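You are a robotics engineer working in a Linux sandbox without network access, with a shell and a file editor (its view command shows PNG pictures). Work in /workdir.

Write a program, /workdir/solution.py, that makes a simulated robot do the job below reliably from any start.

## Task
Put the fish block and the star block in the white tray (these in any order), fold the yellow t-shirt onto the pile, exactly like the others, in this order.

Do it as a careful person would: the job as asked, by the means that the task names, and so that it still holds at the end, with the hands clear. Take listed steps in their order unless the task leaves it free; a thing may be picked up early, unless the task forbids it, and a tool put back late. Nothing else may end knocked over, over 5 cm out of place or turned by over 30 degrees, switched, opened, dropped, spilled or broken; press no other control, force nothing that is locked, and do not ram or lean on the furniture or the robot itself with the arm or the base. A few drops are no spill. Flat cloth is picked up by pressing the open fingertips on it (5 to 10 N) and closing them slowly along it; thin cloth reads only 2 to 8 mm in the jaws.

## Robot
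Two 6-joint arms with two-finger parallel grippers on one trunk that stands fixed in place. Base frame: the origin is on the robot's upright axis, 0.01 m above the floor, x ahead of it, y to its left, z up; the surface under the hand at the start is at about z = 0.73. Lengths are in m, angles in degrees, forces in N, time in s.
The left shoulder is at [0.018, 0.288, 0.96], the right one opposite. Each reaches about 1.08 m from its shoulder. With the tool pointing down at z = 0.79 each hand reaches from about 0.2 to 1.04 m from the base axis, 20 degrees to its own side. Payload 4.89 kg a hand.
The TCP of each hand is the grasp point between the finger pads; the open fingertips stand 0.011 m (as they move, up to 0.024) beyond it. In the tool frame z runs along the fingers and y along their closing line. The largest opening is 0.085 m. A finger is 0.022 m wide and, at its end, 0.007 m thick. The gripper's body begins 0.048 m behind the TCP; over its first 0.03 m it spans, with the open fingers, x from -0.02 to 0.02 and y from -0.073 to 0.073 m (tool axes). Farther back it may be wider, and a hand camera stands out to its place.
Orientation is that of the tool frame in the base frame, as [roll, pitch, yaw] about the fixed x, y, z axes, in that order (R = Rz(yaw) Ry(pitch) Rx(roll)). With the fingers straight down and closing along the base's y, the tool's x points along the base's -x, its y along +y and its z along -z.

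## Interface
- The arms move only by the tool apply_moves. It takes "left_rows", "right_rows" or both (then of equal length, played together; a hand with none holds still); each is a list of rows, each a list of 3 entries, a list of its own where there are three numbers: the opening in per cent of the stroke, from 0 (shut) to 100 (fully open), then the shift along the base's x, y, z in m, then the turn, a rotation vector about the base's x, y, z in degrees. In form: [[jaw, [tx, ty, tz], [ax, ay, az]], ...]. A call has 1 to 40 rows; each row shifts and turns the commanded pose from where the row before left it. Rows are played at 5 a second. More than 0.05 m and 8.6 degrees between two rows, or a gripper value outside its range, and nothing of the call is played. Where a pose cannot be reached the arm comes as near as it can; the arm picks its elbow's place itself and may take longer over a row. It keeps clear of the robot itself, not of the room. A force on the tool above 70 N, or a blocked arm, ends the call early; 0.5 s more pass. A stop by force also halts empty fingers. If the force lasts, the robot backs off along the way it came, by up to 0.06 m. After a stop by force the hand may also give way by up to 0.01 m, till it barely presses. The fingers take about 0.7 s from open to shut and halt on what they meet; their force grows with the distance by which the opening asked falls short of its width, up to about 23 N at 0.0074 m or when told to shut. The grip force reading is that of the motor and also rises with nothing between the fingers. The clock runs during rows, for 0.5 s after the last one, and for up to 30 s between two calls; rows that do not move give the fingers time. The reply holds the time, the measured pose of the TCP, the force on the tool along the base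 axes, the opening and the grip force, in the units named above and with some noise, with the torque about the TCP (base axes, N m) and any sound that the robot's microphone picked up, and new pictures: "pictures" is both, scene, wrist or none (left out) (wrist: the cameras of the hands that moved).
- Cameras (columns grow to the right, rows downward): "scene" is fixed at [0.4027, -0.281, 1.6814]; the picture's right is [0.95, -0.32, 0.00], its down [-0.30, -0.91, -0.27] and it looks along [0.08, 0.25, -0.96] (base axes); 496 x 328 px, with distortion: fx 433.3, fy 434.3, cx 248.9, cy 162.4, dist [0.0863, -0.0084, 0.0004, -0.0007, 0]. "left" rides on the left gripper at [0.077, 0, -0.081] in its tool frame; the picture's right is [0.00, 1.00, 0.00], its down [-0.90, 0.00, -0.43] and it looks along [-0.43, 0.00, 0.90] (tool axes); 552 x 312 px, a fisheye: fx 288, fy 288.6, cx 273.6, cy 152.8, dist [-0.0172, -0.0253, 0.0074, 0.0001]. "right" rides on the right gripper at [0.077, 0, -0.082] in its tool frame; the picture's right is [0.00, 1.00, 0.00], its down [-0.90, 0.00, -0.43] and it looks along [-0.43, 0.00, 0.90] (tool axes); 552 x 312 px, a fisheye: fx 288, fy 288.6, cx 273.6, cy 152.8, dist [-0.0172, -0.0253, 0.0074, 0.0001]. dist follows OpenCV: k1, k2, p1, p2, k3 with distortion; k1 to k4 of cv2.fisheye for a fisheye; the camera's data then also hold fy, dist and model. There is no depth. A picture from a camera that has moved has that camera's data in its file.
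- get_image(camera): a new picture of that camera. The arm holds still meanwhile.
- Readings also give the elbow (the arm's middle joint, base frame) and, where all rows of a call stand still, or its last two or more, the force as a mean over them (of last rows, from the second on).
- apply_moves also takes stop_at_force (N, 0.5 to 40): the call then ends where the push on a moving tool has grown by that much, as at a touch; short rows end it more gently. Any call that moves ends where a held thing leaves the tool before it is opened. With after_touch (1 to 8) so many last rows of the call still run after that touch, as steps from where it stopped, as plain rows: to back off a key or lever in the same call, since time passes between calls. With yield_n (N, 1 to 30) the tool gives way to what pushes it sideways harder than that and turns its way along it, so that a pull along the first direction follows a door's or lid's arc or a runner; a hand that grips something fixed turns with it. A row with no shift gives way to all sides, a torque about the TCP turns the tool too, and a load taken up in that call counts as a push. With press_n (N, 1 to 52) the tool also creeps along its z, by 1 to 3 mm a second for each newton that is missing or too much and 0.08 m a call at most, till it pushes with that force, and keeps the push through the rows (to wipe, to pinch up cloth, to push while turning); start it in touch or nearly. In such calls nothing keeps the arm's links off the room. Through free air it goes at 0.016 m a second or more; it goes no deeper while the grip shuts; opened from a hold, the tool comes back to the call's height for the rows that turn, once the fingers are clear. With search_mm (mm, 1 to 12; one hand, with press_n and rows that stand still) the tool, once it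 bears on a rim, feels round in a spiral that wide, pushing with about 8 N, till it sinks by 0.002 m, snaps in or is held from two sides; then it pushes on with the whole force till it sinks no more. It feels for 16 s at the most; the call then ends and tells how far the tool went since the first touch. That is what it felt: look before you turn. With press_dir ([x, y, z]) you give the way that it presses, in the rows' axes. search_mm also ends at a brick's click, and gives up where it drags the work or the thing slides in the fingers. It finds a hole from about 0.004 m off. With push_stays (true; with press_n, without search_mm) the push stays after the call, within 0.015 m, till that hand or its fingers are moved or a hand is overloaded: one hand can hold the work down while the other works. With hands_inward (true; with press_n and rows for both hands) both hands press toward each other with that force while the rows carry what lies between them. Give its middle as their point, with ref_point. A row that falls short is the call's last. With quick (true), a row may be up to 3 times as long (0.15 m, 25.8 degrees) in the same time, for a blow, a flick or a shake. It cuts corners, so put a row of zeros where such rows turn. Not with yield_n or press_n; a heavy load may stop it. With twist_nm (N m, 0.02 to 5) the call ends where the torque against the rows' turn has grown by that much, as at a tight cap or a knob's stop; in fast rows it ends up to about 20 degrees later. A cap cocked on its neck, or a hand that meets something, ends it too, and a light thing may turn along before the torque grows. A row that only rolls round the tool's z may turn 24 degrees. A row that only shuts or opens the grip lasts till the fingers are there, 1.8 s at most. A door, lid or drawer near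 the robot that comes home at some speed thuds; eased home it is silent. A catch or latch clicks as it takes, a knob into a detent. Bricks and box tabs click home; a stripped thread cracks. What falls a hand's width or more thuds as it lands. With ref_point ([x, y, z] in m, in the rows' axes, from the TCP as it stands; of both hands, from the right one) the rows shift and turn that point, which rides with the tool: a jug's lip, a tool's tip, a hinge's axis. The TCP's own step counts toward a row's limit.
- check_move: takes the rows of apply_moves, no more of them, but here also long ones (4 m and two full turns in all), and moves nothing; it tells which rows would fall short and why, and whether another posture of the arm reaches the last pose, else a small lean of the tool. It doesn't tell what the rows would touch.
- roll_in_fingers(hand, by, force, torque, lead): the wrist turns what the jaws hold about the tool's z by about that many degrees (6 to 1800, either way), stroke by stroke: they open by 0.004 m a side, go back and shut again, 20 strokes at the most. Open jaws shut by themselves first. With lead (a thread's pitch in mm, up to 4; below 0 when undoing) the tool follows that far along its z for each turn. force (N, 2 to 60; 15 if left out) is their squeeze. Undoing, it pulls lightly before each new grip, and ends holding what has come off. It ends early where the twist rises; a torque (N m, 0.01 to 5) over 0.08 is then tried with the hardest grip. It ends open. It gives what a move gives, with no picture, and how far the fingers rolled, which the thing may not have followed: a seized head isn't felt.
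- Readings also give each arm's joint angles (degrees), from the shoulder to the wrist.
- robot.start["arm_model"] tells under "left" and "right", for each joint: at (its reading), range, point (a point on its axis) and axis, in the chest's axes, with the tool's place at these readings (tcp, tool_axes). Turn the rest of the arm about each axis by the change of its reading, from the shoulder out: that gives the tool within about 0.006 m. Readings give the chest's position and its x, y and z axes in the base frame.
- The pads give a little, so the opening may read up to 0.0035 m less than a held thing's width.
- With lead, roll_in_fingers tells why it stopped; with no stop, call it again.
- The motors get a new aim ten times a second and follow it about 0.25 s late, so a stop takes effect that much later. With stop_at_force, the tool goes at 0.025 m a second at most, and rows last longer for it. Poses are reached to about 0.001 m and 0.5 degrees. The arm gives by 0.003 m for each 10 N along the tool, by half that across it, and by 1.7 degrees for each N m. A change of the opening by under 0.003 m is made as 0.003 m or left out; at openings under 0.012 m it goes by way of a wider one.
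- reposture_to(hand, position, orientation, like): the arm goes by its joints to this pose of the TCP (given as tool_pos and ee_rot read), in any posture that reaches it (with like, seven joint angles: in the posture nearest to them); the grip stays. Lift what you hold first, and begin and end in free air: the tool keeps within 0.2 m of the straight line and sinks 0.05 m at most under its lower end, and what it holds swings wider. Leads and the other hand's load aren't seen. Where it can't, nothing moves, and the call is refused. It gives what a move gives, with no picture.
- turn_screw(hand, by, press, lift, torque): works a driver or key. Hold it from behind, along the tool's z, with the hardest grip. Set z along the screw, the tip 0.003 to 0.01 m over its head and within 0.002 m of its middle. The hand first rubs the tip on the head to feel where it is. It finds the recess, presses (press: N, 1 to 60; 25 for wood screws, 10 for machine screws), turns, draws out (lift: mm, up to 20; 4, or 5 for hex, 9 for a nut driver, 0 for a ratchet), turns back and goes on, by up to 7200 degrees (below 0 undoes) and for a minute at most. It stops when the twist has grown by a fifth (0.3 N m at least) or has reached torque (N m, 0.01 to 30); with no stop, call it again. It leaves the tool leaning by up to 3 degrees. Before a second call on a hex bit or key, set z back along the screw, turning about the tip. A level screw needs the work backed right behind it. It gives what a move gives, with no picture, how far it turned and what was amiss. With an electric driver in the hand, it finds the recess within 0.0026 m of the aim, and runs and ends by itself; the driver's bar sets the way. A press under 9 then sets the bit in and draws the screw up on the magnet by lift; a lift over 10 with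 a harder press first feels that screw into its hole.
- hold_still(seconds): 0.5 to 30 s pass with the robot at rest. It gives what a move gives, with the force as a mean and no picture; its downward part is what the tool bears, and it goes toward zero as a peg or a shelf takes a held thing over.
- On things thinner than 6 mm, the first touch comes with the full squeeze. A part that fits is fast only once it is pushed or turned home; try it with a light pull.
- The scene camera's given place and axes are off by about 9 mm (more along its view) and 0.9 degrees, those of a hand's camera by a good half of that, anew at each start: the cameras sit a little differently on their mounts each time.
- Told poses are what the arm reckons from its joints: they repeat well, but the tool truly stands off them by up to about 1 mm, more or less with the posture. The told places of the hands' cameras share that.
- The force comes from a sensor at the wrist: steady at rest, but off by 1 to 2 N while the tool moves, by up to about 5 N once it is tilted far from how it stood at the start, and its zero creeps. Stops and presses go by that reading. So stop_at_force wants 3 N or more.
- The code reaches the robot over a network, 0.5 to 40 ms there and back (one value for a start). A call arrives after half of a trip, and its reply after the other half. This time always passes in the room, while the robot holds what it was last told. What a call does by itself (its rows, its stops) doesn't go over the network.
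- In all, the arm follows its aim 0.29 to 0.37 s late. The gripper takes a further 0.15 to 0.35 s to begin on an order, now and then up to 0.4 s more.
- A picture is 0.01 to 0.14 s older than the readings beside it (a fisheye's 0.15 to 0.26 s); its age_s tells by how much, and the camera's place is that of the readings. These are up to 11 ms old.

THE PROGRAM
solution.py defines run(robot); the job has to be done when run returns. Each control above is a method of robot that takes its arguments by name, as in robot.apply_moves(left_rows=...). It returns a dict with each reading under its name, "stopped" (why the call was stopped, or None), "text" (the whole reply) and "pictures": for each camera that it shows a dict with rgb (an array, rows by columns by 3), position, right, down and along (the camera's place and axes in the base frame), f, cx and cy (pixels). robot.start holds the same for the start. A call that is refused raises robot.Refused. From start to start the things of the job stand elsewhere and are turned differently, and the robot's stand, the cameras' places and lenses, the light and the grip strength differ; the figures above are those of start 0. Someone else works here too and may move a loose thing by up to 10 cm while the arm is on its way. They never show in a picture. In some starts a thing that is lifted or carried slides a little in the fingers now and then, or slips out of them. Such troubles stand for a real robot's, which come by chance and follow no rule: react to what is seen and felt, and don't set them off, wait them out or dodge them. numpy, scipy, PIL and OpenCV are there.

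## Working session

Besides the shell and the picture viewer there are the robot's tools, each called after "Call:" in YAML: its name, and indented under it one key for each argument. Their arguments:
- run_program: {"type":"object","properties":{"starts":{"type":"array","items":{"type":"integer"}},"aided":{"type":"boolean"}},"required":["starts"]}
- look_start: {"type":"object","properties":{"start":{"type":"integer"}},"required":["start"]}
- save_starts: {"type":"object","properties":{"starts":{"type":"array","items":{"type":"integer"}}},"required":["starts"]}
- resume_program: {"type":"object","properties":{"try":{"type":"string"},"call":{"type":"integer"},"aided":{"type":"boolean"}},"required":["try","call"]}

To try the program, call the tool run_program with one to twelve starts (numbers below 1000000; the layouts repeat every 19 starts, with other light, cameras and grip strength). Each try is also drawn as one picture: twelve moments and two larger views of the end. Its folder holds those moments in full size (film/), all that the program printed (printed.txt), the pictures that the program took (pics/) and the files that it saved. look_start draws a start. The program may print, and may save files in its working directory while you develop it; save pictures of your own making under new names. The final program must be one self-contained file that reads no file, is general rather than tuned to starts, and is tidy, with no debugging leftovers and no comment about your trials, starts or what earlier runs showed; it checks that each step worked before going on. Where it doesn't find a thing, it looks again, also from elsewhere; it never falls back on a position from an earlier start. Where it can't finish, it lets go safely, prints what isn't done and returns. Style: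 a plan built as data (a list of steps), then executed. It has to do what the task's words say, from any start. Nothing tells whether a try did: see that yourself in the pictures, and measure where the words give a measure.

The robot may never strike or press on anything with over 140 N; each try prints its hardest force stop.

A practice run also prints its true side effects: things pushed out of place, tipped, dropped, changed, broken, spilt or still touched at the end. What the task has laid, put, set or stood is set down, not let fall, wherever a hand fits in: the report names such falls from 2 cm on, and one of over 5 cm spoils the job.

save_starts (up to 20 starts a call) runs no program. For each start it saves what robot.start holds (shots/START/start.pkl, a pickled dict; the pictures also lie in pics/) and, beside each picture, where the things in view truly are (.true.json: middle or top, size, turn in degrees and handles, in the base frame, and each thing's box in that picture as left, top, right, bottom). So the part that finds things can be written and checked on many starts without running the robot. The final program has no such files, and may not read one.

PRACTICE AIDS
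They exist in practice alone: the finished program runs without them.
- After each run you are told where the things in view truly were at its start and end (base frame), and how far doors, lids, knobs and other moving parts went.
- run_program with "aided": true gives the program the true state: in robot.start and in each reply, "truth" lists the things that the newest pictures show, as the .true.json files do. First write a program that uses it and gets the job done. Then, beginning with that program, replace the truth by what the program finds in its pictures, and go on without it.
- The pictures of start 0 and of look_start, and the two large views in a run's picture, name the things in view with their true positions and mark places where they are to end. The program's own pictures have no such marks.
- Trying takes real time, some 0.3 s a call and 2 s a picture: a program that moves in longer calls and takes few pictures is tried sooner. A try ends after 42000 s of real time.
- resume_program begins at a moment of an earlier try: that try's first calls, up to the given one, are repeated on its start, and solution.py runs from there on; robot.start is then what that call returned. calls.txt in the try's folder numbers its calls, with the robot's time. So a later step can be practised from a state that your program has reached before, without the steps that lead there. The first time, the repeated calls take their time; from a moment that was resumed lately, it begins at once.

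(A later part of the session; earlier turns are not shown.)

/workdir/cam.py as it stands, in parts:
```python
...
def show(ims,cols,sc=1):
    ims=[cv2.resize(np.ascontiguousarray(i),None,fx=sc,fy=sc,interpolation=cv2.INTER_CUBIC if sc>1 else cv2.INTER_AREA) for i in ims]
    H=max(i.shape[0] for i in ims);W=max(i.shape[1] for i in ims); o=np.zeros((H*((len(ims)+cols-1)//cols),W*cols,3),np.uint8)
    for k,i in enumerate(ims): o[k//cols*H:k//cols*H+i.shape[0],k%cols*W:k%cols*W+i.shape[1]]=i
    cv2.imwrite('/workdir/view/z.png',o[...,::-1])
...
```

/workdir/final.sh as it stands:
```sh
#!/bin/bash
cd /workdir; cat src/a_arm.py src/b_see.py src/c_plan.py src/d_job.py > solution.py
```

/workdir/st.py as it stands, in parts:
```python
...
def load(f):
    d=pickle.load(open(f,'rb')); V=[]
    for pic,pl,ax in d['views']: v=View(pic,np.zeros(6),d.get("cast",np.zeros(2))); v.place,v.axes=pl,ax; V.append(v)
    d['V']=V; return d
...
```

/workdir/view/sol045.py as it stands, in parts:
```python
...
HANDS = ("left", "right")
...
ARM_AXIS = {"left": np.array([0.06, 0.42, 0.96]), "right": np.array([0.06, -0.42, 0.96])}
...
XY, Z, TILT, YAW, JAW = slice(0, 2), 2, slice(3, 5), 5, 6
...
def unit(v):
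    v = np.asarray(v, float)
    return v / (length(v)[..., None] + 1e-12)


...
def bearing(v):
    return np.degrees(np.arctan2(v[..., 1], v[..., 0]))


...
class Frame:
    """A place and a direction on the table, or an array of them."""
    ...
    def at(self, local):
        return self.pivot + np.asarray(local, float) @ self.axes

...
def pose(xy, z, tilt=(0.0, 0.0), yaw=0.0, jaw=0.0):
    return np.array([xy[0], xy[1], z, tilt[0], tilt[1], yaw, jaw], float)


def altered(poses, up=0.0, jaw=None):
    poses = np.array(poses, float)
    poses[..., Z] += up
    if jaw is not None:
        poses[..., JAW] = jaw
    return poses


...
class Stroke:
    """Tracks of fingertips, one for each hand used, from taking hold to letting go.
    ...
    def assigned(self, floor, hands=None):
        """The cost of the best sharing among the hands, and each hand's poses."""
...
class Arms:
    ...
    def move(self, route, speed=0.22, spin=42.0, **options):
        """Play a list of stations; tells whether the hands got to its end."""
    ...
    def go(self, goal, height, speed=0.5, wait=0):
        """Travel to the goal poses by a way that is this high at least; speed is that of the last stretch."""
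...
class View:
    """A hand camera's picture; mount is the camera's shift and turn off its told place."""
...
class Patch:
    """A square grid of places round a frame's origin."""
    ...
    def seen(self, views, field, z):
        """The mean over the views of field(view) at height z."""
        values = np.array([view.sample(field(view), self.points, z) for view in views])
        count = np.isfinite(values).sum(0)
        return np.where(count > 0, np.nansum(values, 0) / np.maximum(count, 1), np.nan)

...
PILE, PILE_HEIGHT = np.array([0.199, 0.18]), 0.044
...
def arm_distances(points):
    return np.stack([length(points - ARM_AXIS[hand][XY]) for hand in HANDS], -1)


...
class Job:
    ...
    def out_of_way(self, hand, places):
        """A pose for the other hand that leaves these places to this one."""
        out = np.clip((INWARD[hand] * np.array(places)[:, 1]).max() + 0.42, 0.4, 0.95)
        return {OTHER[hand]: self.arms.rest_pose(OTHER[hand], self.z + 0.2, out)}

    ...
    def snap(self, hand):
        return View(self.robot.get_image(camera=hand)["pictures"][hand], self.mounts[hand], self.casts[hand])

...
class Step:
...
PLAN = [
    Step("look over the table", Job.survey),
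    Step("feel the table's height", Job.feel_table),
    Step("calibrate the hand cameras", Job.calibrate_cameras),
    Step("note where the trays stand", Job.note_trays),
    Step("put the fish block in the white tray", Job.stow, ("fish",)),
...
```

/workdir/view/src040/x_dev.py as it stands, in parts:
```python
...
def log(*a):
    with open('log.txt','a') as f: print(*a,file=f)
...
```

```bash
cd /workdir; sed -n 1,140p src/b_see.py; cat lib.py
```

```text
# ---------------------------------------------------------------- pictures

def tints(picture):
    """For each pixel its colours, and the logarithms of its red and its blue over its green."""
    rgb = cv2.GaussianBlur(picture["rgb"].astype(np.float32), (0, 0), 0.7) + 4
    return rgb, np.log(rgb[..., ::2] / rgb[..., 1:2])


def colour_cast(pictures):
    """A camera's tint on grey, from pictures that show much grey floor and much wood."""
    values = np.concatenate([tint[(rgb.max(-1) < 252) & (rgb[..., 1] > 70)] for rgb, tint in map(tints, pictures)])
    ticks = np.arange(-0.6, 0.6, 0.01)
    counts = ndimage.gaussian_filter(np.histogram2d(*values.T, [ticks, ticks])[0], 2.0)
    both = counts * np.roll(counts, (-5, 20), (0, 1))
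    return ticks[list(np.unravel_index(both.argmax(), both.shape))] - [0.02, -0.01]


class View:
    """A hand camera's picture; mount is the camera's shift and turn off its told place."""

    def __init__(self, picture, mount, cast):
        self.picture = picture
        self.set_mount(mount)
        rgb, tint = tints(picture)
        self.brightness = rgb[..., 1]
        self.red, self.blue = np.moveaxis(tint - cast * np.clip((258 - rgb.min(-1)) / 20, 0, 1)[..., None], -1, 0)
        self.warmth = self.red - self.blue
        rows, columns = np.indices(self.red.shape)
        aside, below = abs(columns - picture["cx"]) / picture["f"], (rows - picture["cy"]) / picture["f"]
        grey = ndimage.binary_opening((abs(self.warmth) < 0.18) | (rgb.max(-1) < 64), iterations=2)
        zone = (below > np.maximum(0.07, 0.9 * (aside - 0.42))) & (aside > 0.24)
        joined = ndimage.binary_propagation(rows == rows.max(), mask=zone & ndimage.binary_dilation(grey, iterations=2))
        self.fingers = zone & ndimage.binary_dilation(joined, iterations=5)

    def set_mount(self, mount):
        axes = np.column_stack([self.picture[key] for key in ("right", "down", "along")])
        self.place = self.picture["position"] + axes @ mount[:3]
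        self.axes = axes @ Rotation.from_rotvec(mount[3:], degrees=True).as_matrix()

    def project(self, points):
        ray = (points - self.place) @ self.axes
        angle = np.minimum(np.arctan2(length(ray[..., XY]), ray[..., Z]), 1.3)
        radius = angle * np.polyval(np.r_[self.picture["dist"][3::-1], 1.0], angle ** 2)
        return (unit(ray[..., XY]) * radius[..., None] * [self.picture["f"], self.picture["fy"]]
                + [self.picture["cx"], self.picture["cy"]])

    def colour(self, name):
        """For each pixel, from 0 to 1, how surely it has this colour."""
        red, blue = self.red, self.blue
        margins = {"yellow": (-0.5 - blue, red + 0.16, 0.42 - red),
                   "red": (red - 0.42, blue + 0.3),
                   "blue": (blue - 0.18, blue - red - 0.32),
                   "green": (-0.24 - red, 0.04 - blue)}[name]
        return np.clip(0.5 + 5 * np.min(margins, 0), 0, 1) * (self.brightness > 18)

    def plain_warmth(self):
        """The warmth of what has no strong colour: wood is warm, trays and floor are not."""
        strong = sum(self.colour(name) for name in ("yellow", "red", "blue", "green")) > 0.02
        return np.where(ndimage.binary_dilation(strong, iterations=2), np.nan, self.warmth)

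    def wood(self):
        warm = (self.warmth > 0.12) & (self.warmth < 0.6)
        if not warm.any():
            return warm
        bright = np.percentile(self.brightness[warm], 70)
        usual = np.median(self.warmth[warm & (self.brightness >= bright)])
        return (abs(self.warmth - usual - 0.04) < 0.15) & (self.brightness > 0.62 * bright) | (self.brightness > 254)

    def sample(self, field, points, z):
        """The field's values where these points are seen; not a number where they are hidden."""
        pixels = self.project(np.dstack([points, np.full(points.shape[:2], z)])).astype(np.float32)
        return cv2.remap(np.where(self.fingers, np.nan, field).astype(np.float32), pixels, None,
                         cv2.INTER_LINEAR, borderMode=cv2.BORDER_CONSTANT, borderValue=np.nan)


class Patch:
    """A square grid of places round a frame's origin."""

    def __init__(self, frame, half, step):
        ticks = step * np.arange(-round(half / step), round(half / step) + 1)
        self.step = step
        self.local = np.stack(np.meshgrid(ticks, ticks, indexing="ij"), -1)
        self.points = frame.at(self.local)

    def seen(self, views, field, z):
        """The mean over the views of field(view) at height z."""
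        values = np.array([view.sample(field(view), self.points, z) for view in views])
        count = np.isfinite(values).sum(0)
        return np.where(count > 0, np.nansum(values, 0) / np.maximum(count, 1), np.nan)

    def coloured(self, views, name, z):
        return self.seen(views, lambda view: view.colour(name), z) > 0.5

    def blobs(self, mask, least_area):
        """The mask's pieces of at least this area, holes filled, the largest first."""
        labels, _ = ndimage.label(ndimage.binary_opening(ndimage.binary_fill_holes(mask), np.ones((3, 3))))
        areas = np.bincount(labels.ravel())[1:] * self.step ** 2
        return [labels == k + 1 for k in np.argsort(-areas) if areas[k] >= least_area]


def enclosing_box(points):
    """The frame and the size of the smallest rectangle round the points."""
    centre, size, angle = cv2.minAreaRect((1000 * points).astype(np.float32))
    return Frame(np.array(centre) / 1000, angle), np.array(size) / 1000


def hull(points):
    """Points along the convex outline of these."""
    corners = cv2.approxPolyDP(cv2.convexHull(points.astype(np.float32)), 0.003, True)[:, 0].astype(float)
    return np.linspace(corners, np.roll(corners, 1, 0), 3, endpoint=False).reshape(-1, 2)


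class Table:
    """The table's top: its height, and the rectangle at whose edges bright wood ends."""

    def __init__(self, views, z):
        self.z = z
        self.patch = Patch(Frame(np.array([0.7, 0.0]), 0.0), 1.25, 0.005)
        places, falls, backing = [], [], 0
        for view in views:
            shade = view.sample(np.log(view.brightness) + 2 * np.clip(view.warmth, 0, 0.25), self.patch.points, z)
            wood = ndimage.binary_opening(view.sample(view.wood(), self.patch.points, z) > 0.5, iterations=3)
            fall = -np.nan_to_num(np.stack(np.gradient(shade), -1))
            edge = (length(fall) > 0.04) & ndimage.binary_dilation(wood, iterations=4)
            places.append(self.patch.points[edge])
            falls.append(fall[edge])
            backing += np.where(wood, 1, -2) * np.isfinite(shade)
        places, falls, top = np.concatenate(places), np.concatenate(falls), self.patch.points[backing >= 2][::20]
        if len(top) < 100:
            raise Trouble("the table is not to be seen")
        ticks = np.arange(-2.5, 2.5, 0.004)
        votes = []
        for angle in range(360):
            offsets = places @ heading(angle)
            fits = (abs(wrap(bearing(falls) - angle)) < 12) & (offsets > np.percentile(top @ heading(angle), 75))
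            votes.append(np.histogram(offsets[fits], ticks, weights=np.minimum(length(falls[fits]), 0.15))[0])
        votes = ndimage.gaussian_filter1d(votes, 2.5, axis=1)
        sides = votes.max(1).reshape(4, 90).sum(0).argmax() + np.arange(0, 360, 90)
from cam import *
import time
for f in ('a_arm','b_see','c_plan'): exec(open(f'/workdir/src/{f}.py').read())
np.set_printoptions(precision=1,suppress=True,linewidth=220)
def err(F,t,per):
    if F is None: return 'None'
    p=np.array(t.get('centre',t.get('top'))[:2]); return '%4.1f/%4.1f'%(1000*length(F.origin-p),wrap(F.angle-t['yaw'],per))
```

```bash
cd /workdir; python - <<'E'
import pickle,glob
for d in sorted(glob.glob('runs/033_*')):
    out=[]
    for f in sorted(glob.glob(d+'/c*.pkl')):
        D=pickle.load(open(f,'rb')); t=D['T'].get('yellow t-shirt')
        out.append('%3.0f'%(1000*t['size'][2]))
    print(d[-8:],*out,'| final',t['size'],'mid over pile %.0f'%(1000*(t['centre'][2]-D['z']-.044)))
print(t)
print({k:(v.get('size'),v.get('centre')) for k,v in D['T'].items()},D['z'])
E
```

```text
Traceback (most recent call last):
  File "<stdin>", line 6, in <module>
KeyError: 'size'
```

```bash
cd /workdir; python - <<'E'
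import pickle,glob
D=pickle.load(open('runs/033_start0/c08.pkl','rb'))
for k,v in D['T'].items(): print(k,v)
print(D['z'])
E
```

```text
white tray {'name': 'white tray', 'top': [0.68, -0.53, 0.734], 'size': [0.16, 0.14], 'yaw': 135.0}
print block tray {'name': 'print block tray', 'centre': [0.68, -0.53, 0.736], 'size': [0.17, 0.15, 0.011], 'yaw': 135.0, 'tilt': 0, 'foot_top_z': [0.73, 0.741]}
fish block {'name': 'fish block', 'centre': [0.734, -0.537, 0.748], 'size': [0.046, 0.046, 0.028], 'yaw': 135.0, 'tilt': 0, 'foot_top_z': [0.734, 0.762]}
star block {'name': 'star block', 'centre': [0.673, -0.476, 0.748], 'size': [0.046, 0.046, 0.028], 'yaw': 135.0, 'tilt': 0, 'foot_top_z': [0.734, 0.762]}
boat block {'name': 'boat block', 'centre': [0.624, -0.523, 0.748], 'size': [0.046, 0.046, 0.028], 'yaw': 135.0, 'tilt': 0, 'foot_top_z': [0.734, 0.762]}
yellow t-shirt {'name': 'yellow t-shirt', 'centre': [0.741, -0.159, 0.788], 'corners': [[0.689, -0.263, 0.788], [0.845, -0.212, 0.788], [0.793, -0.052, 0.785], [0.629, -0.123, 0.801]], 'top_z': 0.809, 'own_corners': [[0.677, -0.212, 0.789], [0.654, -0.148, 0.785], [0.711, -0.109, 0.786], [0.716, -0.181, 0.78]], 'lies_open': 0.28, 'neck': [0.649, -0.188, 0.777]}
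stock tray {'name': 'stock tray', 'centre': [0.737, -0.16, 0.736], 'size': [0.21, 0.25, 0.011], 'yaw': 109.0, 'tilt': 0, 'foot_top_z': [0.73, 0.741]}
folded yellow t-shirt {'name': 'folded yellow t-shirt', 'centre': [0.739, -0.163, 0.765], 'size': [0.18, 0.199, 0.02], 'yaw': 110.0, 'tilt': 0, 'foot_top_z': [0.755, 0.775]}
0.7302843285987969
```

```bash
cd /workdir; cat > th.py <<'E'
# th.py RUN: true top of the shirt at each look (aided dev runs), mm over table; last = over pile
import pickle,glob,sys
for d in sorted(glob.glob(f'runs/{sys.argv[1]}_*')):
    out=[]
    for f in sorted(glob.glob(d+'/c*.pkl')):
        D=pickle.load(open(f,'rb')); t=D['T'].get('yellow t-shirt')
        out.append('%3.0f'%(1000*(t['top_z']-D['z'])))
    print('%-6s'%d.split('start')[-1],*out,'| over pile: top %.0f mid %.0f'%(1000*(t['top_z']-D['z']-.045),1000*(t['centre'][2]-D['z']-.045)),t['lies_open'])
E
python th.py 033; python th.py 032
```

```text
0      116 116  26  25  43  43  65  79 | over pile: top 34 mid 13 0.28
1      117 117  30  34  38  36  70  78 | over pile: top 33 mid 13 0.28
13     117 117  28  30  36  43  53  80 | over pile: top 35 mid 14 0.29
14     116 116  31  29  44  43  76  77 | over pile: top 32 mid 13 0.3
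15     116 116  30  31  34  46  62  76 | over pile: top 31 mid 13 0.29
17     117 117  28  32  47  44  53  87 | over pile: top 42 mid 13 0.27
2      116 116  27  32  35  42  54  77 | over pile: top 32 mid 12 0.3
22     117 117 103  35  38  44  44  69  89 | over pile: top 44 mid 14 0.26
376    117 117  30  30  36  38  74  78 | over pile: top 33 mid 13 0.29
5      117 117  25  28  34  36  54  79 | over pile: top 34 mid 13 0.28
6      116 116  76  30  24  31  34  57  80 | over pile: top 35 mid 13 0.28
8      116 116  29  31  41  47  76  76 | over pile: top 31 mid 12 0.29
1      117 117  31  29  47  44  45  58  78 | over pile: top 33 mid 13 0.28
10     116 116 100  26  30  41  46  36  78 | over pile: top 33 mid 13 0.29
11     116 116  29  32  38  39  51  75 | over pile: top 30 mid 13 0.29
22     117 117 103  32  36  43  36  66  87 | over pile: top 42 mid 13 0.29
301    117 117  26  31  33  35  60  81 | over pile: top 36 mid 13 0.3
376    117 | over pile: top 72 mid -10 0.23
4      116 116  26  33  40  40  40  86 | over pile: top 41 mid 13 0.28
40     117 117  37  30  34  44  67  84 | over pile: top 39 mid 14 0.29
46     117 117  27  39  39  45  44  79 | over pile: top 34 mid 14 0.28
6      116 116  95  50  52  35  42  44  45  51  93 | over pile: top 48 mid 12 0.3
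64     116 116  44  38  38  49  35  78 | over pile: top 33 mid 13 0.3
9      116 116  27  36  40  42  65  78 | over pile: top 33 mid 13 0.27
```

```bash
cd /workdir; cat > t30.py <<'E'
from lib import *
import pickle,sys
ims=[]
for n in sys.argv[1:]:
    d='runs/'+n.replace('_','_start')
    D=pickle.load(open(sorted(glob.glob(d+'/c*.pkl'))[-1],'rb')); t=D['T']['yellow t-shirt']
    pic,place,axes=D['views'][0]; v=View(pic,np.zeros(6),np.zeros(2)); v.place,v.axes=place,axes
    c=np.array(t['centre'][:2]); F=Frame(c,bearing(np.array(t['neck'][:2])-c))
    p=Patch(F,.125,.0008); im=np.dstack([p.seen([v],lambda v:v.picture['rgb'][...,k].astype('f4'),D['z']+.07) for k in range(3)]); im=np.ascontiguousarray(np.nan_to_num(im).astype('u1'))
    cv2.putText(im,'%s top %.0f'%(n,1000*(t['top_z']-D['z']-.045)),(3,14),0,.5,(255,0,255),1); ims.append(im)
show(ims,5)
E
python t30.py 033_17 033_22 032_22 032_4 032_40 033_15 033_8 032_11 033_0 033_13
```

```text
(no output)
```

View /workdir/view/z.png

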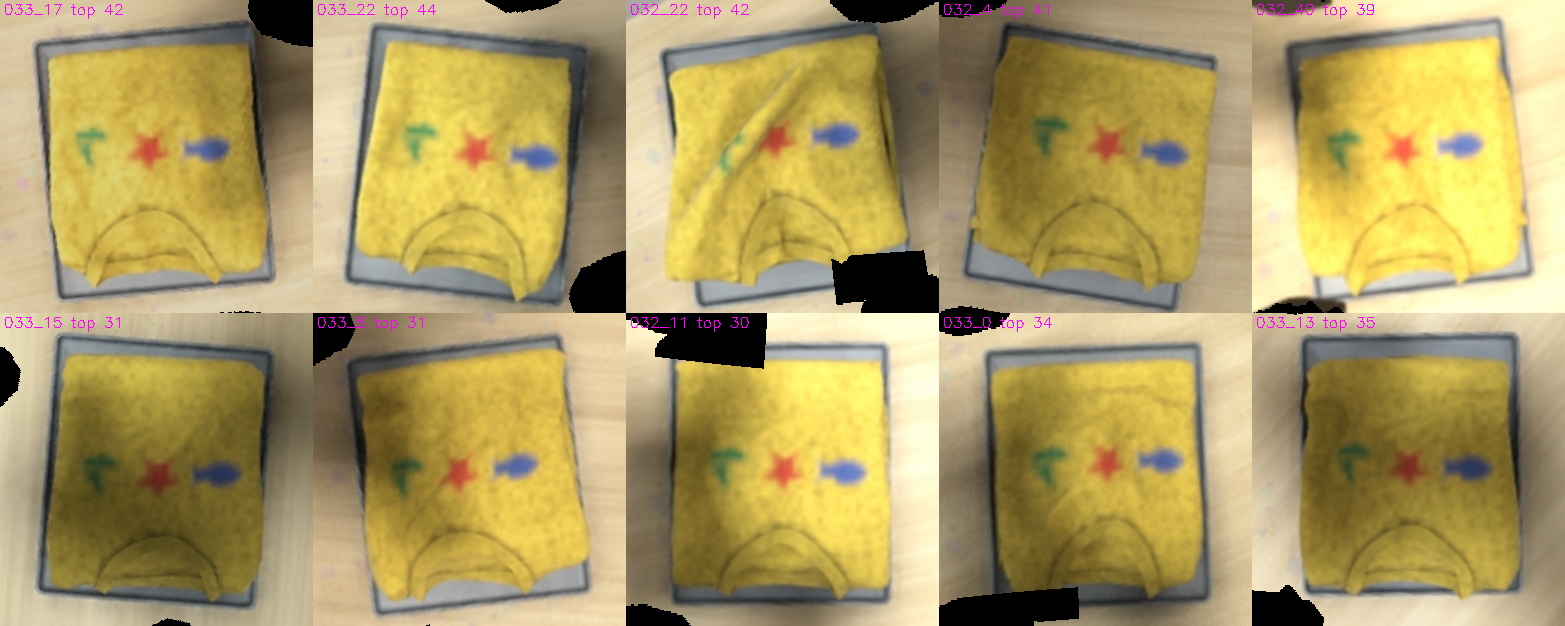

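```bash
cd /workdir; cat mk.sh; cat fake.py | head -90
```

```text
#!/bin/bash
# mk.sh [extra dev files]
cd /workdir; cat src/a_arm.py src/b_see.py src/c_plan.py src/d_job.py src/x_dev.py "$@" > solution.py
# dry run of solution.py against a kinematic stand-in with stubbed perception: fake.py [stands]
import sys,os,pickle,numpy as np,io,contextlib,traceback
from scipy.spatial.transform import Rotation as Rot
from multiprocessing import Pool
sys.path.insert(0,'/workdir'); import cam,cv2
W=pickle.load(open('/workdir/'+os.environ.get('WORLDS','worlds.pkl'),'rb'))
def one(i):
    os.makedirs(f'/tmp/dry_start{i}',exist_ok=True); os.chdir(f'/tmp/dry_start{i}'); open('log.txt','w')
    import solution as S
    w={n:S.Frame(*v) for n,v in W[i].items()}; tb=S.Table.__new__(S.Table); tb.z=.74; T=w['table']; J=[]; worst=[1,0]
    tb.patch=S.Patch(S.Frame(np.array([0.7, 0.0]), 0.0), 1.25, 0.005); tb.normals=S.heading(T.angle+np.arange(4)*90.); tb.offsets=tb.normals@T.origin-[0,0,1.2,.81]
    class Fake:
        class Refused(Exception): pass
        def __init__(s): s.start=cam.start(i if os.path.exists(f'/workdir/shots/{i}') else 5); s.s=dict(s.start); s.s['text']='t: 0'
        def apply_moves(s,**k):
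            s.s['stopped']=None; Q={}
            for h in S.HANDS:
                p=np.array(s.s[h+'_tool_pos']); R=Rot.from_euler('xyz',s.s[h+'_ee_rot'],degrees=True); m=3 if k.get('quick') else 1; Q[h]=[]
                for j,d,r in k.get(h+'_rows',[]):
                    assert np.linalg.norm(d)<=.05*m and np.linalg.norm(r)<=8.6*m,(d,r)
                    p=p+d; R=Rot.from_rotvec(r,degrees=True)*R; n=len(k[h+'_rows']); s.s[h+'_width']={40:.046,0:.004}.get(j,j*.00085); Q[h].append(S.pose_of_tool(h,p,R.as_matrix(),j))
                    if 'stop_at_force' in k and Q[h][-1][2]<.7401: s.s['stopped']='force'; break
                Q[h]=np.array(Q[h] or [J[0].arms.now[h]])
                if not S.Posture(h,Q[h]).possible().all(): print('IMPOSSIBLE',S.STEP[0],h,S.Posture(h,Q[h]).stretch.max().round(3))
                s.s[h+'_tool_pos']=p.tolist(); s.s[h+'_ee_rot']=R.as_euler('xyz',degrees=True).tolist()
            if S.arm_gap(Q).min()<.004: print('GAP %.3f'%S.arm_gap(Q).min(),S.STEP[0],S.arm_gap(Q).argmin(),n)
            worst[0]=min(worst[0],S.arm_gap(Q).min()); s.s['t']+=.5+n/5; worst[1]=s.s['t']; return dict(s.s)
    S._wrap(S.Job,'__init__',lambda s,r,*a:J.append(s))
    class V:
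        picture=place=axes=None; brightness=0
        def __init__(s,*a): pass
    S.View=V; S.colour_cast=lambda p:0; S.print_direction=lambda *a:J[0].pile.angle
    S.Job.snap=lambda s,h:V(); S.Table=lambda *a:tb; S.find_block=lambda v,t,n,near=None:J[0].blocks.get(n) or w[n]
    S.find_yellow_things=lambda *a:[w['stock'].origin,w['heap'].origin]; S.calibrate=lambda *a:(J[0].mounts,0)
    cur=lambda n:(lambda F:S.Frame(F.origin,F.angle))(getattr(J[0],n).frame if getattr(J[0],n) else w[n])
    S.find_tray=lambda v,t,g,size,sp:cur('white' if size is S.WHITE_TRAY else 'stock'); S.find_pile=lambda *a:(cur('stock'),cur('stock'))
    G=S.Patch(S.Frame(np.zeros(2),0),.45,.0015).points.reshape(-1,2); a,l=G.T; done=[]
    S._wrap(S.Job,'handle_cloth',lambda s,r,k:len(k.tracks)>1 and done.append(S.STEP[0])); fc=S.find_cuffs; S.find_cuffs=lambda p,d=None:fc(p) if d is None else S.reachable_cuffs(fc(p))
    def cloth(*x):
        if 'spread the shirt' not in done: return w['heap'].at(G[S.length(G)<np.interp(S.bearing(G),np.arange(0,360,10),S.HEAP_RADII,period=360)])
        k=J[0].work; s=S.near_side(k); m=(a>-.01+.4*np.maximum(abs(l)-.055,0))&(a<.365)&((abs(l)<.143)|(abs(l)<.183)&(a<.14)); d=0
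        m,d={'spread the shirt':((a>.04)&(a<.3)&((abs(l)<.143)|(abs(l)<.22)&(a<.1)),0),'lay the shirt flat':(m,0),'slide the shirt within easy reach':(m,d),'fold the first side in':(m&(s*l<.088),d+.018*s),
             'fold the second side in':(m&(abs(l)<.088),d)}.get(done[-1],((abs(l)<.088)&(a>.18)&(a<.375),d))
        return k.at(G[m]+[0,d]) if 'pile' not in done[-1] else J[0].pile.at(G[m]-[.278,0])
    S.find_cloth=cloth; out=io.StringIO()
    with contextlib.redirect_stdout(out):
        try: S.run(Fake())
        except Exception: print(traceback.format_exc()[-700:])
    return '%d gap %.3f t %.0f '%(i,*worst)+' | '.join(x for x in out.getvalue().split('\n') if x and not(x.startswith('Not done') and x.count(':')==1))
if __name__=='__main__':
    with Pool(2,maxtasksperchild=1) as P:
        for o in P.imap(one,[int(a) for a in sys.argv[1:]] or list(W)): print(o)
```

```bash
cd /workdir; cat > src/e7.py <<'E'

def _top(job,hand,tag):
    job.snap(hand); t=job.robot.T.get('yellow t-shirt')
    if t: log('TOP',tag,'%.0f'%(1000*(t['top_z']-job.z-.045)),'%.0f'%(1000*(t['centre'][2]-job.z-.045)),t['lies_open'],t['corners'])
def _side(job,hand,tag):
    d=unit(job.pile.origin-ARM_AXIS[hand][XY]); q=pose(job.pile.origin-.15*d,job.z+.15,45*d,bearing(d),100.)
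    try: job.arms.go({hand:q,**job.out_of_way(hand,[q[XY],job.pile.origin])},job.z+.15,wait=2)
    except NoWay: log('no side view')
    _top(job,hand,tag)
def pat_test(job):
    hand=HANDS[arm_distances(job.pile.origin).argmin()]; top=job.z+PILE_HEIGHT; arms=job.arms
    _side(job,hand,'before')
    for jaw in (35.,100.):
        track=np.array([pose(job.pile.at([u,0]),top+.004,jaw=jaw) for u in (-.02,.015,.05)])
        poses=Stroke([track],[job.pile.angle+90]).assigned(job.z,[hand])[1][hand]
        for q in poses:
            arms.go({hand:altered(q,.04)},top+.06,.15)
            arms.move([{hand:q}],stop_at_force=6); log('PAT %.0f'%(1000*(arms.now[hand][Z]-top)),arms.reply[hand+'_contact_force'])
            arms.move([{hand:altered(q,.056)},{}]); _top(job,hand,'pat')
    _side(job,hand,'after')
k=[s.what for s in PLAN].index('lay the shirt on the pile')
PLAN.insert(k+1,Step('pat',pat_test))
E
./mk.sh src/e7.py; OMP_NUM_THREADS=1 python fake.py 0 1 5 8
```

```text
0 gap 0.010 t 248 
1 gap 0.008 t 251 
5 gap 0.019 t 251 
0 gap 0.010 t 248 
1 gap 0.008 t 251 
8 gap 0.019 t 246 
```

Call:
run_program:
  starts: [1063,1082,1066,1077,17,4,22,40]
  aided: true

```text
start 1063: the program ran to its end; ended at 316 s after 187 calls; force stops 0; side effects: none; picture: runs/048_start1063/film.png
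truly, at the start (base frame, m): fish block middle [0.699, -0.028, 0.754], turned 143.0 degrees; white tray top [0.571, -0.066, 0.744], turned 133.0 degrees; star block middle [0.634, 0.042, 0.754], turned 135.0 degrees; yellow t-shirt middle [0.448, -0.243, 0.774], its own corners (two of the hem, then the upper outer ends) [[0.495, -0.152, 0.744], [0.426, -0.214, 0.742], [0.348, -0.239, 0.744], [0.538, -0.288, 0.741]], the middle of its top edge [0.408, -0.338, 0.751], 23% lying open; boat block middle [0.515, -0.058, 0.758], turned 133.0 degrees; print block tray middle [0.571, -0.066, 0.746], turned 133.0 degrees; folded yellow t-shirt middle [0.971, -0.551, 0.775], turned 155.0 degrees
truly, at the end (base frame, m): fish block middle [0.622, -0.073, 0.758], turned 133.0 degrees; white tray top [0.569, -0.065, 0.744], turned 133.0 degrees; star block middle [0.563, -0.01, 0.758], turned 133.0 degrees; yellow t-shirt middle [0.967, -0.547, 0.796], its own corners (two of the hem, then the upper outer ends) [[0.96, -0.627, 0.791], [0.896, -0.586, 0.795], [0.92, -0.54, 0.796], [0.986, -0.575, 0.799]], the middle of its top edge [0.916, -0.636, 0.785], 29% lying open

start 1082: the program ran to its end; ended at 324 s after 187 calls; force stops 0; side effects: none; picture: runs/048_start1082/film.png
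truly, at the start (base frame, m): fish block middle [0.699, -0.028, 0.749], turned 143.0 degrees; white tray top [0.571, -0.067, 0.739], turned 133.0 degrees; star block middle [0.634, 0.042, 0.749], turned 135.0 degrees; yellow t-shirt middle [0.447, -0.243, 0.769], its own corners (two of the hem, then the upper outer ends) [[0.495, -0.153, 0.738], [0.426, -0.214, 0.736], [0.348, -0.239, 0.739], [0.538, -0.288, 0.736]], the middle of its top edge [0.408, -0.338, 0.746], 23% lying open; boat block middle [0.515, -0.058, 0.753], turned 133.0 degrees; print block tray middle [0.571, -0.067, 0.74], turned 133.0 degrees
truly, at the end (base frame, m): fish block middle [0.631, -0.077, 0.753], turned 130.0 degrees; white tray top [0.572, -0.066, 0.739], turned 133.0 degrees; star block middle [0.566, -0.011, 0.753], turned 133.0 degrees; yellow t-shirt middle [0.969, -0.548, 0.791], its own corners (two of the hem, then the upper outer ends) [[0.962, -0.633, 0.793], [0.908, -0.605, 0.79], [0.937, -0.553, 0.786], [0.966, -0.569, 0.787]], the middle of its top edge [0.932, -0.638, 0.782], 28% lying open

start 1066: the program ran to its end; ended at 343 s after 193 calls; force stops 0; side effects: none; picture: runs/048_start1066/film.png
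truly, at the start (base frame, m): fish block middle [0.632, 0.133, 0.759], turned -122.0 degrees; white tray top [0.734, 0.051, 0.749], turned -124.0 degrees; star block middle [0.575, 0.047, 0.759], turned -133.0 degrees; yellow t-shirt middle [0.885, -0.113, 0.779], its own corners (two of the hem, then the upper outer ends) [[0.783, -0.107, 0.748], [0.868, -0.144, 0.747], [0.922, -0.205, 0.749], [0.889, -0.012, 0.746]], the middle of its top edge [0.988, -0.11, 0.756], 23% lying open; boat block middle [0.737, -0.006, 0.763], turned -124.0 degrees; print block tray middle [0.734, 0.051, 0.751], turned -124.0 degrees
truly, at the end (base frame, m): fish block middle [0.73, 0.103, 0.763], turned -125.0 degrees; white tray top [0.733, 0.051, 0.749], turned -124.0 degrees; star block middle [0.681, 0.033, 0.763], turned -125.0 degrees; yellow t-shirt middle [0.876, 0.577, 0.802], its own corners (two of the hem, then the upper outer ends) [[0.967, 0.572, 0.8], [0.924, 0.508, 0.8], [0.856, 0.52, 0.799], [0.896, 0.603, 0.799]], the middle of its top edge [0.966, 0.539, 0.795], 28% lying open

start 1077: the program ran to its end; ended at 321 s after 187 calls; force stops 0; side effects: none; picture: runs/048_start1077/film.png
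truly, at the start (base frame, m): fish block middle [0.683, 0.067, 0.746], turned 159.0 degrees; white tray top [0.563, -0.002, 0.736], turned 134.0 degrees; star block middle [0.607, 0.141, 0.746], turned 145.0 degrees; yellow t-shirt middle [0.42, -0.143, 0.766], its own corners (two of the hem, then the upper outer ends) [[0.462, -0.05, 0.735], [0.397, -0.116, 0.733], [0.32, -0.145, 0.736], [0.513, -0.183, 0.733]], the middle of its top edge [0.386, -0.241, 0.743], 23% lying open; print block tray middle [0.563, -0.002, 0.737], turned 134.0 degrees; boat block middle [0.506, 0.006, 0.75], turned 134.0 degrees
truly, at the end (base frame, m): fish block middle [0.616, -0.013, 0.75], turned 133.0 degrees; white tray top [0.564, -0.003, 0.736], turned 134.0 degrees; star block middle [0.556, 0.051, 0.75], turned 134.0 degrees; yellow t-shirt middle [0.988, -0.419, 0.788], its own corners (two of the hem, then the upper outer ends) [[0.937, -0.49, 0.787], [0.898, -0.42, 0.786], [0.946, -0.393, 0.787], [1.013, -0.457, 0.786]], the middle of its top edge [0.906, -0.468, 0.779], 28% lying open

start 17: the program ran to its end; ended at 326 s after 185 calls; force stops 0; side effects: none; picture: runs/048_start17/film.png
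truly, at the start (base frame, m): fish block middle [0.677, 0.146, 0.752], turned -145.0 degrees; white tray top [0.73, 0.015, 0.743], turned -136.0 degrees; star block middle [0.582, 0.076, 0.752], turned -149.0 degrees; yellow t-shirt middle [0.85, -0.146, 0.772], its own corners (two of the hem, then the upper outer ends) [[0.767, -0.087, 0.742], [0.82, -0.164, 0.74], [0.834, -0.244, 0.743], [0.907, -0.062, 0.739]], the middle of its top edge [0.94, -0.198, 0.749], 23% lying open; print block tray middle [0.73, 0.015, 0.744], turned -136.0 degrees; boat block middle [0.722, -0.042, 0.756], turned -136.0 degrees
truly, at the end (base frame, m): fish block middle [0.74, 0.069, 0.756], turned -136.0 degrees; white tray top [0.732, 0.016, 0.743], turned -136.0 degrees; star block middle [0.678, 0.009, 0.756], turned -136.0 degrees; yellow t-shirt middle [1.101, 0.415, 0.795], its own corners (two of the hem, then the upper outer ends) [[1.16, 0.35, 0.793], [1.087, 0.327, 0.795], [1.043, 0.366, 0.794], [1.128, 0.412, 0.793]], the middle of its top edge [1.136, 0.324, 0.786], 28% lying open

start 4: the program ran to its end; ended at 349 s after 192 calls; force stops 0; side effects: none; picture: runs/048_start4/film.png
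truly, at the start (base frame, m): fish block middle [0.638, 0.094, 0.745], turned -116.0 degrees; white tray top [0.757, 0.036, 0.735], turned -120.0 degrees; star block middle [0.586, 0.017, 0.745], turned -107.0 degrees; yellow t-shirt middle [0.875, -0.159, 0.765], its own corners (two of the hem, then the upper outer ends) [[0.779, -0.125, 0.734], [0.85, -0.184, 0.732], [0.886, -0.258, 0.735], [0.907, -0.062, 0.732]], the middle of its top edge [0.975, -0.184, 0.742], 23% lying open; boat block middle [0.764, -0.02, 0.749], turned -120.0 degrees; print block tray middle [0.757, 0.036, 0.737], turned -120.0 degrees
truly, at the end (base frame, m): fish block middle [0.705, 0.014, 0.749], turned -121.0 degrees; white tray top [0.756, 0.035, 0.735], turned -121.0 degrees; star block middle [0.749, 0.089, 0.749], turned -120.0 degrees; yellow t-shirt middle [1.036, 0.523, 0.788], its own corners (two of the hem, then the upper outer ends) [[1.122, 0.537, 0.786], [1.105, 0.462, 0.787], [1.032, 0.506, 0.781], [1.043, 0.555, 0.787]], the middle of its top edge [1.133, 0.505, 0.777], 29% lying open

start 22: the program ran to its end; ended at 348 s after 195 calls; force stops 0; side effects: none; picture: runs/048_start22/film.png
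truly, at the start (base frame, m): fish block middle [0.528, -0.237, 0.746], turned 159.0 degrees; white tray top [0.453, -0.369, 0.737], turned 173.0 degrees; star block middle [0.44, -0.234, 0.746], turned 173.0 degrees; yellow t-shirt middle [0.382, -0.554, 0.766], its own corners (two of the hem, then the upper outer ends) [[0.371, -0.453, 0.736], [0.349, -0.542, 0.734], [0.297, -0.607, 0.737], [0.483, -0.541, 0.734]], the middle of its top edge [0.402, -0.655, 0.743], 23% lying open; boat block middle [0.405, -0.398, 0.75], turned 173.0 degrees; print block tray middle [0.453, -0.369, 0.738], turned 173.0 degrees
truly, at the end (base frame, m): fish block middle [0.5, -0.337, 0.75], turned 173.0 degrees; white tray top [0.454, -0.366, 0.737], turned 173.0 degrees; star block middle [0.416, -0.326, 0.75], turned 173.0 degrees; yellow t-shirt middle [1.023, -0.351, 0.789], its own corners (two of the hem, then the upper outer ends) [[1.024, -0.428, 0.792], [0.987, -0.412, 0.785], [0.984, -0.353, 0.786], [1.06, -0.359, 0.788]], the middle of its top edge [1.005, -0.448, 0.779], 27% lying open; boat block middle [0.405, -0.395, 0.75], turned 173.0 degrees; print block tray middle [0.454, -0.366, 0.738], turned 173.0 degrees

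start 40: the program ran to its end; ended at 319 s after 185 calls; force stops 0; side effects: none; picture: runs/048_start40/film.png
truly, at the start (base frame, m): fish block middle [0.632, 0.133, 0.748], turned -122.0 degrees; white tray top [0.734, 0.051, 0.739], turned -124.0 degrees; star block middle [0.575, 0.047, 0.748], turned -133.0 degrees; yellow t-shirt middle [0.885, -0.113, 0.768], its own corners (two of the hem, then the upper outer ends) [[0.783, -0.107, 0.738], [0.868, -0.144, 0.736], [0.922, -0.205, 0.738], [0.889, -0.012, 0.735]], the middle of its top edge [0.988, -0.11, 0.745], 23% lying open; boat block middle [0.737, -0.006, 0.752], turned -124.0 degrees; folded yellow t-shirt middle [0.882, 0.575, 0.769], turned -113.0 degrees; folded yellow t-shirt middle [0.881, 0.575, 0.748], turned -114.0 degrees; stock tray middle [0.882, 0.572, 0.74], turned -114.0 degrees; print block tray middle [0.734, 0.051, 0.74], turned -124.0 degrees
truly, at the end (base frame, m): fish block middle [0.731, 0.104, 0.752], turned -124.0 degrees; white tray top [0.735, 0.049, 0.739], turned -124.0 degrees; star block middle [0.684, 0.032, 0.752], turned -124.0 degrees; yellow t-shirt middle [0.875, 0.577, 0.791], its own corners (two of the hem, then the upper outer ends) [[0.958, 0.577, 0.792], [0.929, 0.512, 0.792], [0.86, 0.522, 0.792], [0.901, 0.599, 0.79]], the middle of its top edge [0.963, 0.531, 0.781], 28% lying open
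```

```bash
cd /workdir; python th.py 048; for d in runs/048_*; do echo "${d#*start}: top $(grep '^TOP' $d/log.txt | awk '{printf "%s/%s ",$3,$4}') | pats $(grep '^PAT' $d/log.txt | awk '{printf "%s(%s ",$2,$5}')"; done
python - <<'E'
import glob,cv2,json,numpy as np,pickle
rows=[]
for d in sorted(glob.glob('runs/048_*')):
    z=pickle.load(open(d+'/c01.pkl','rb'))['z']
    fs=[f for f in sorted(glob.glob(d+'/pics/*.png')) if 'scene' not in f]
    H=[json.load(open(f[:-4]+'.json'))['position'][2]-z for f in fs]
    ks=[k for k in range(20,len(fs)) if H[k]<.225]
    ims=[cv2.imread(fs[k])[20:230,90:460] for k in (ks[0],ks[-1])]
    cv2.putText(ims[0],d.split('start')[-1],(3,14),0,.5,(255,0,255),1); rows.append(np.hstack(ims))
cv2.imwrite('view/z.png',np.vstack([np.hstack(rows[k:k+2]) for k in range(0,8,2)]))
E
```

```text
1063   116 116  25  34  42  43  74  77 | over pile: top 32 mid 11 0.29
1066   115 115  26  30  38  35  58  76 | over pile: top 31 mid 11 0.27
1077   117 117  29  34  35  45  66  83 | over pile: top 38 mid 12 0.28
1082   116 116  26  28  39  36  56  84 | over pile: top 39 mid 11 0.29
17     117 117  26  36  35  36  54  79 | over pile: top 34 mid 12 0.27
22     117 117 103  39  38  34  36  54  75 | over pile: top 30 mid 12 0.27
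4      116 116  26  35  35  35  59  76 | over pile: top 31 mid 12 0.28
40     117 117  26  33  38  45  74  77 | over pile: top 32 mid 12 0.28
1063: top 34/13 34/12 33/12 34/12 34/12 33/12 32/11 32/11  | pats 11(3.5] 12(3.6] 9(3.4] 10(3.3] 11(3.4] 10(4.0] 
1066: top 39/13 38/12 37/12 37/12 36/12 36/11 31/11 31/11  | pats 10(3.6] 10(3.4] 8(2.1] 11(2.5] 11(2.5] 10(3.4] 
1077: top 41/14 41/13 41/13 41/13 41/13 41/13 37/12 38/12  | pats 11(3.2] 10(3.7] 9(3.7] 11(3.5] 11(4.5] 11(3.7] 
1082: top 38/13 39/12 38/12 38/12 38/11 38/11 39/11 39/11  | pats 11(2.8] 11(3.7] 9(3.7] 10(3.6] 10(3.5] 10(3.5] 
17: top 38/13 37/12 37/12 37/12 36/12 33/12 34/12 34/12  | pats 10(3.5] 10(3.5] 9(4.0] 11(3.7] 12(3.6] 10(4.3] 
22: top 34/14 35/13 36/13 36/13 36/13 36/13 30/12 30/12  | pats 12(4.0] 12(3.8] 10(3.6] 11(3.4] 11(3.1] 9(3.8] 
4: top 34/13 34/12 34/12 34/12 34/12 34/12 31/12 31/12  | pats 11(2.7] 9(4.0] 8(3.2] 11(3.8] 11(3.5] 10(3.1] 
40: top 39/14 39/13 37/13 35/13 35/12 35/12 32/12 32/12  | pats 11(3.1] 11(3.3] 9(3.7] 11(4.7] 11(4.6] 11(4.0] 
```

View /workdir/view/z.png

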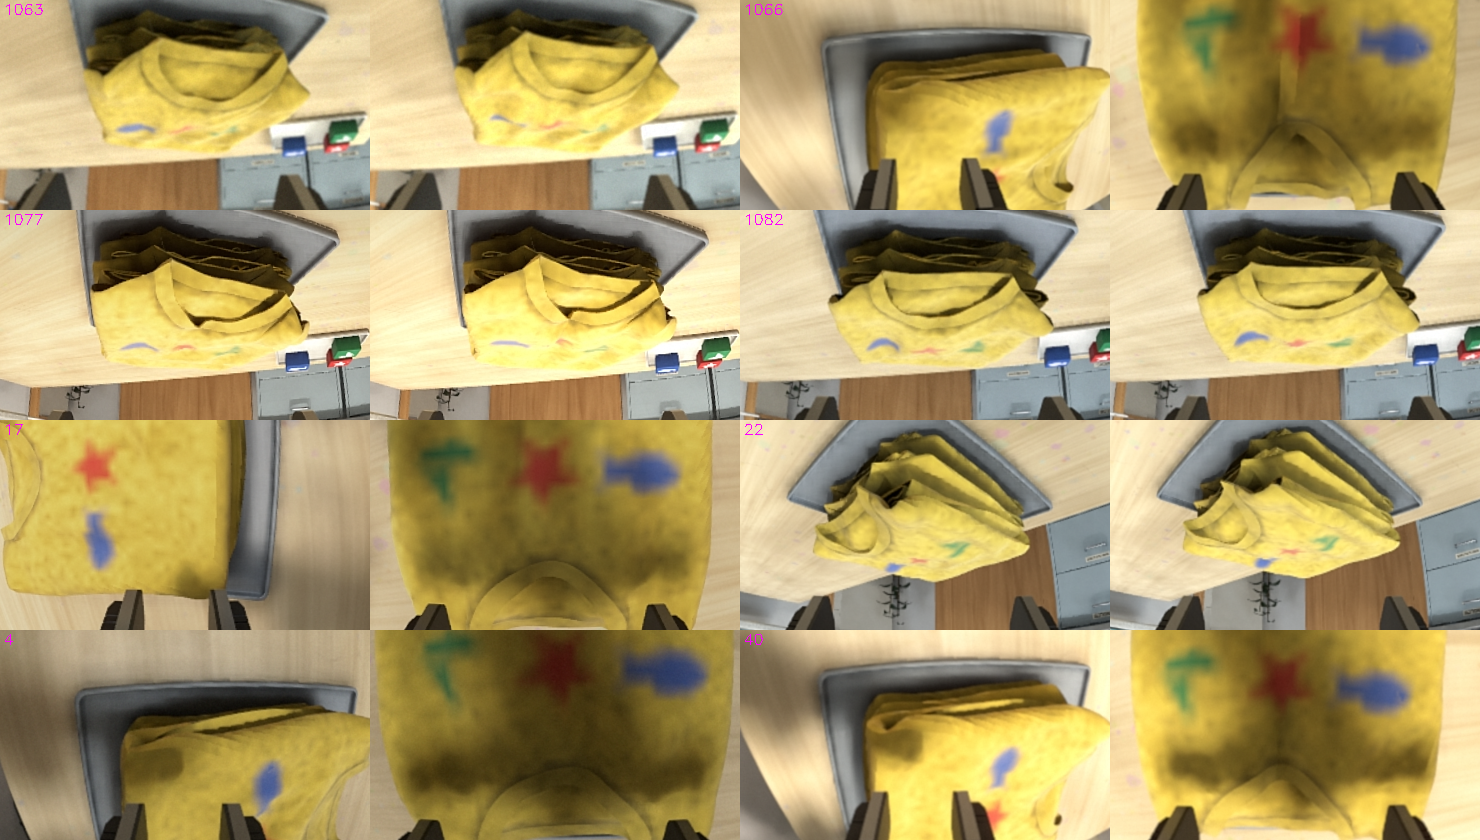

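```bash
cd /workdir
cat > src/e7.py <<'E'

def _top(job,hand,tag):
    job.snap(hand); t=job.robot.T.get('yellow t-shirt')
    if t: log('TOP',tag,'%.0f'%(1000*(t['top_z']-job.z-.045)),'%.1f'%(1000*(t['centre'][2]-job.z-.045)),t['lies_open'],t['corners'])
def pat_test(job):
    hand=HANDS[abs(arm_distances(job.pile.origin)-.6).argmin()]; top=job.z+PILE_HEIGHT; arms=job.arms
    spots=[(.05,.062),(.05,-.062),(.035,-.036),(.035,.036),(-.03,.062),(-.03,-.062),(-.03,-.025),(-.03,.025)]
    track=np.array([pose(p,top+.012,jaw=45.) for p in job.pile.at(spots)])
    poses=Stroke([track],[job.pile.angle]).assigned(job.z,[hand])[1][hand]
    arms.go({hand:altered(poses[0],.04),**job.out_of_way(hand,poses)},top+.07,.15); _top(job,hand,'before')
    for pair in poses.reshape(-1,2,7):
        for q in pair:
            arms.move([{hand:altered(q,.04)},{},{hand:q},{}],speed=.12); log('PAT %.0f'%(1000*(arms.now[hand][Z]-top)),arms.reply[hand+'_contact_force'])
            arms.move([{hand:altered(q,.04)}])
        _top(job,hand,'pat')
k=[s.what for s in PLAN].index('check that the shirt lies like the others')
PLAN[k+1:k+1]=[Step('pat',pat_test),PLAN[k]]
E
./mk.sh src/e7.py; OMP_NUM_THREADS=1 python -u fake.py 0 1 5 8 4 17 22 40
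```

```text
0 gap 0.010 t 252 
1 gap 0.008 t 259 
5 gap 0.019 t 260 
8 gap 0.019 t 254 
4 gap 0.019 t 266 
17 gap 0.012 t 266 
22 gap 0.019 t 273 
40 gap 0.019 t 249 
```

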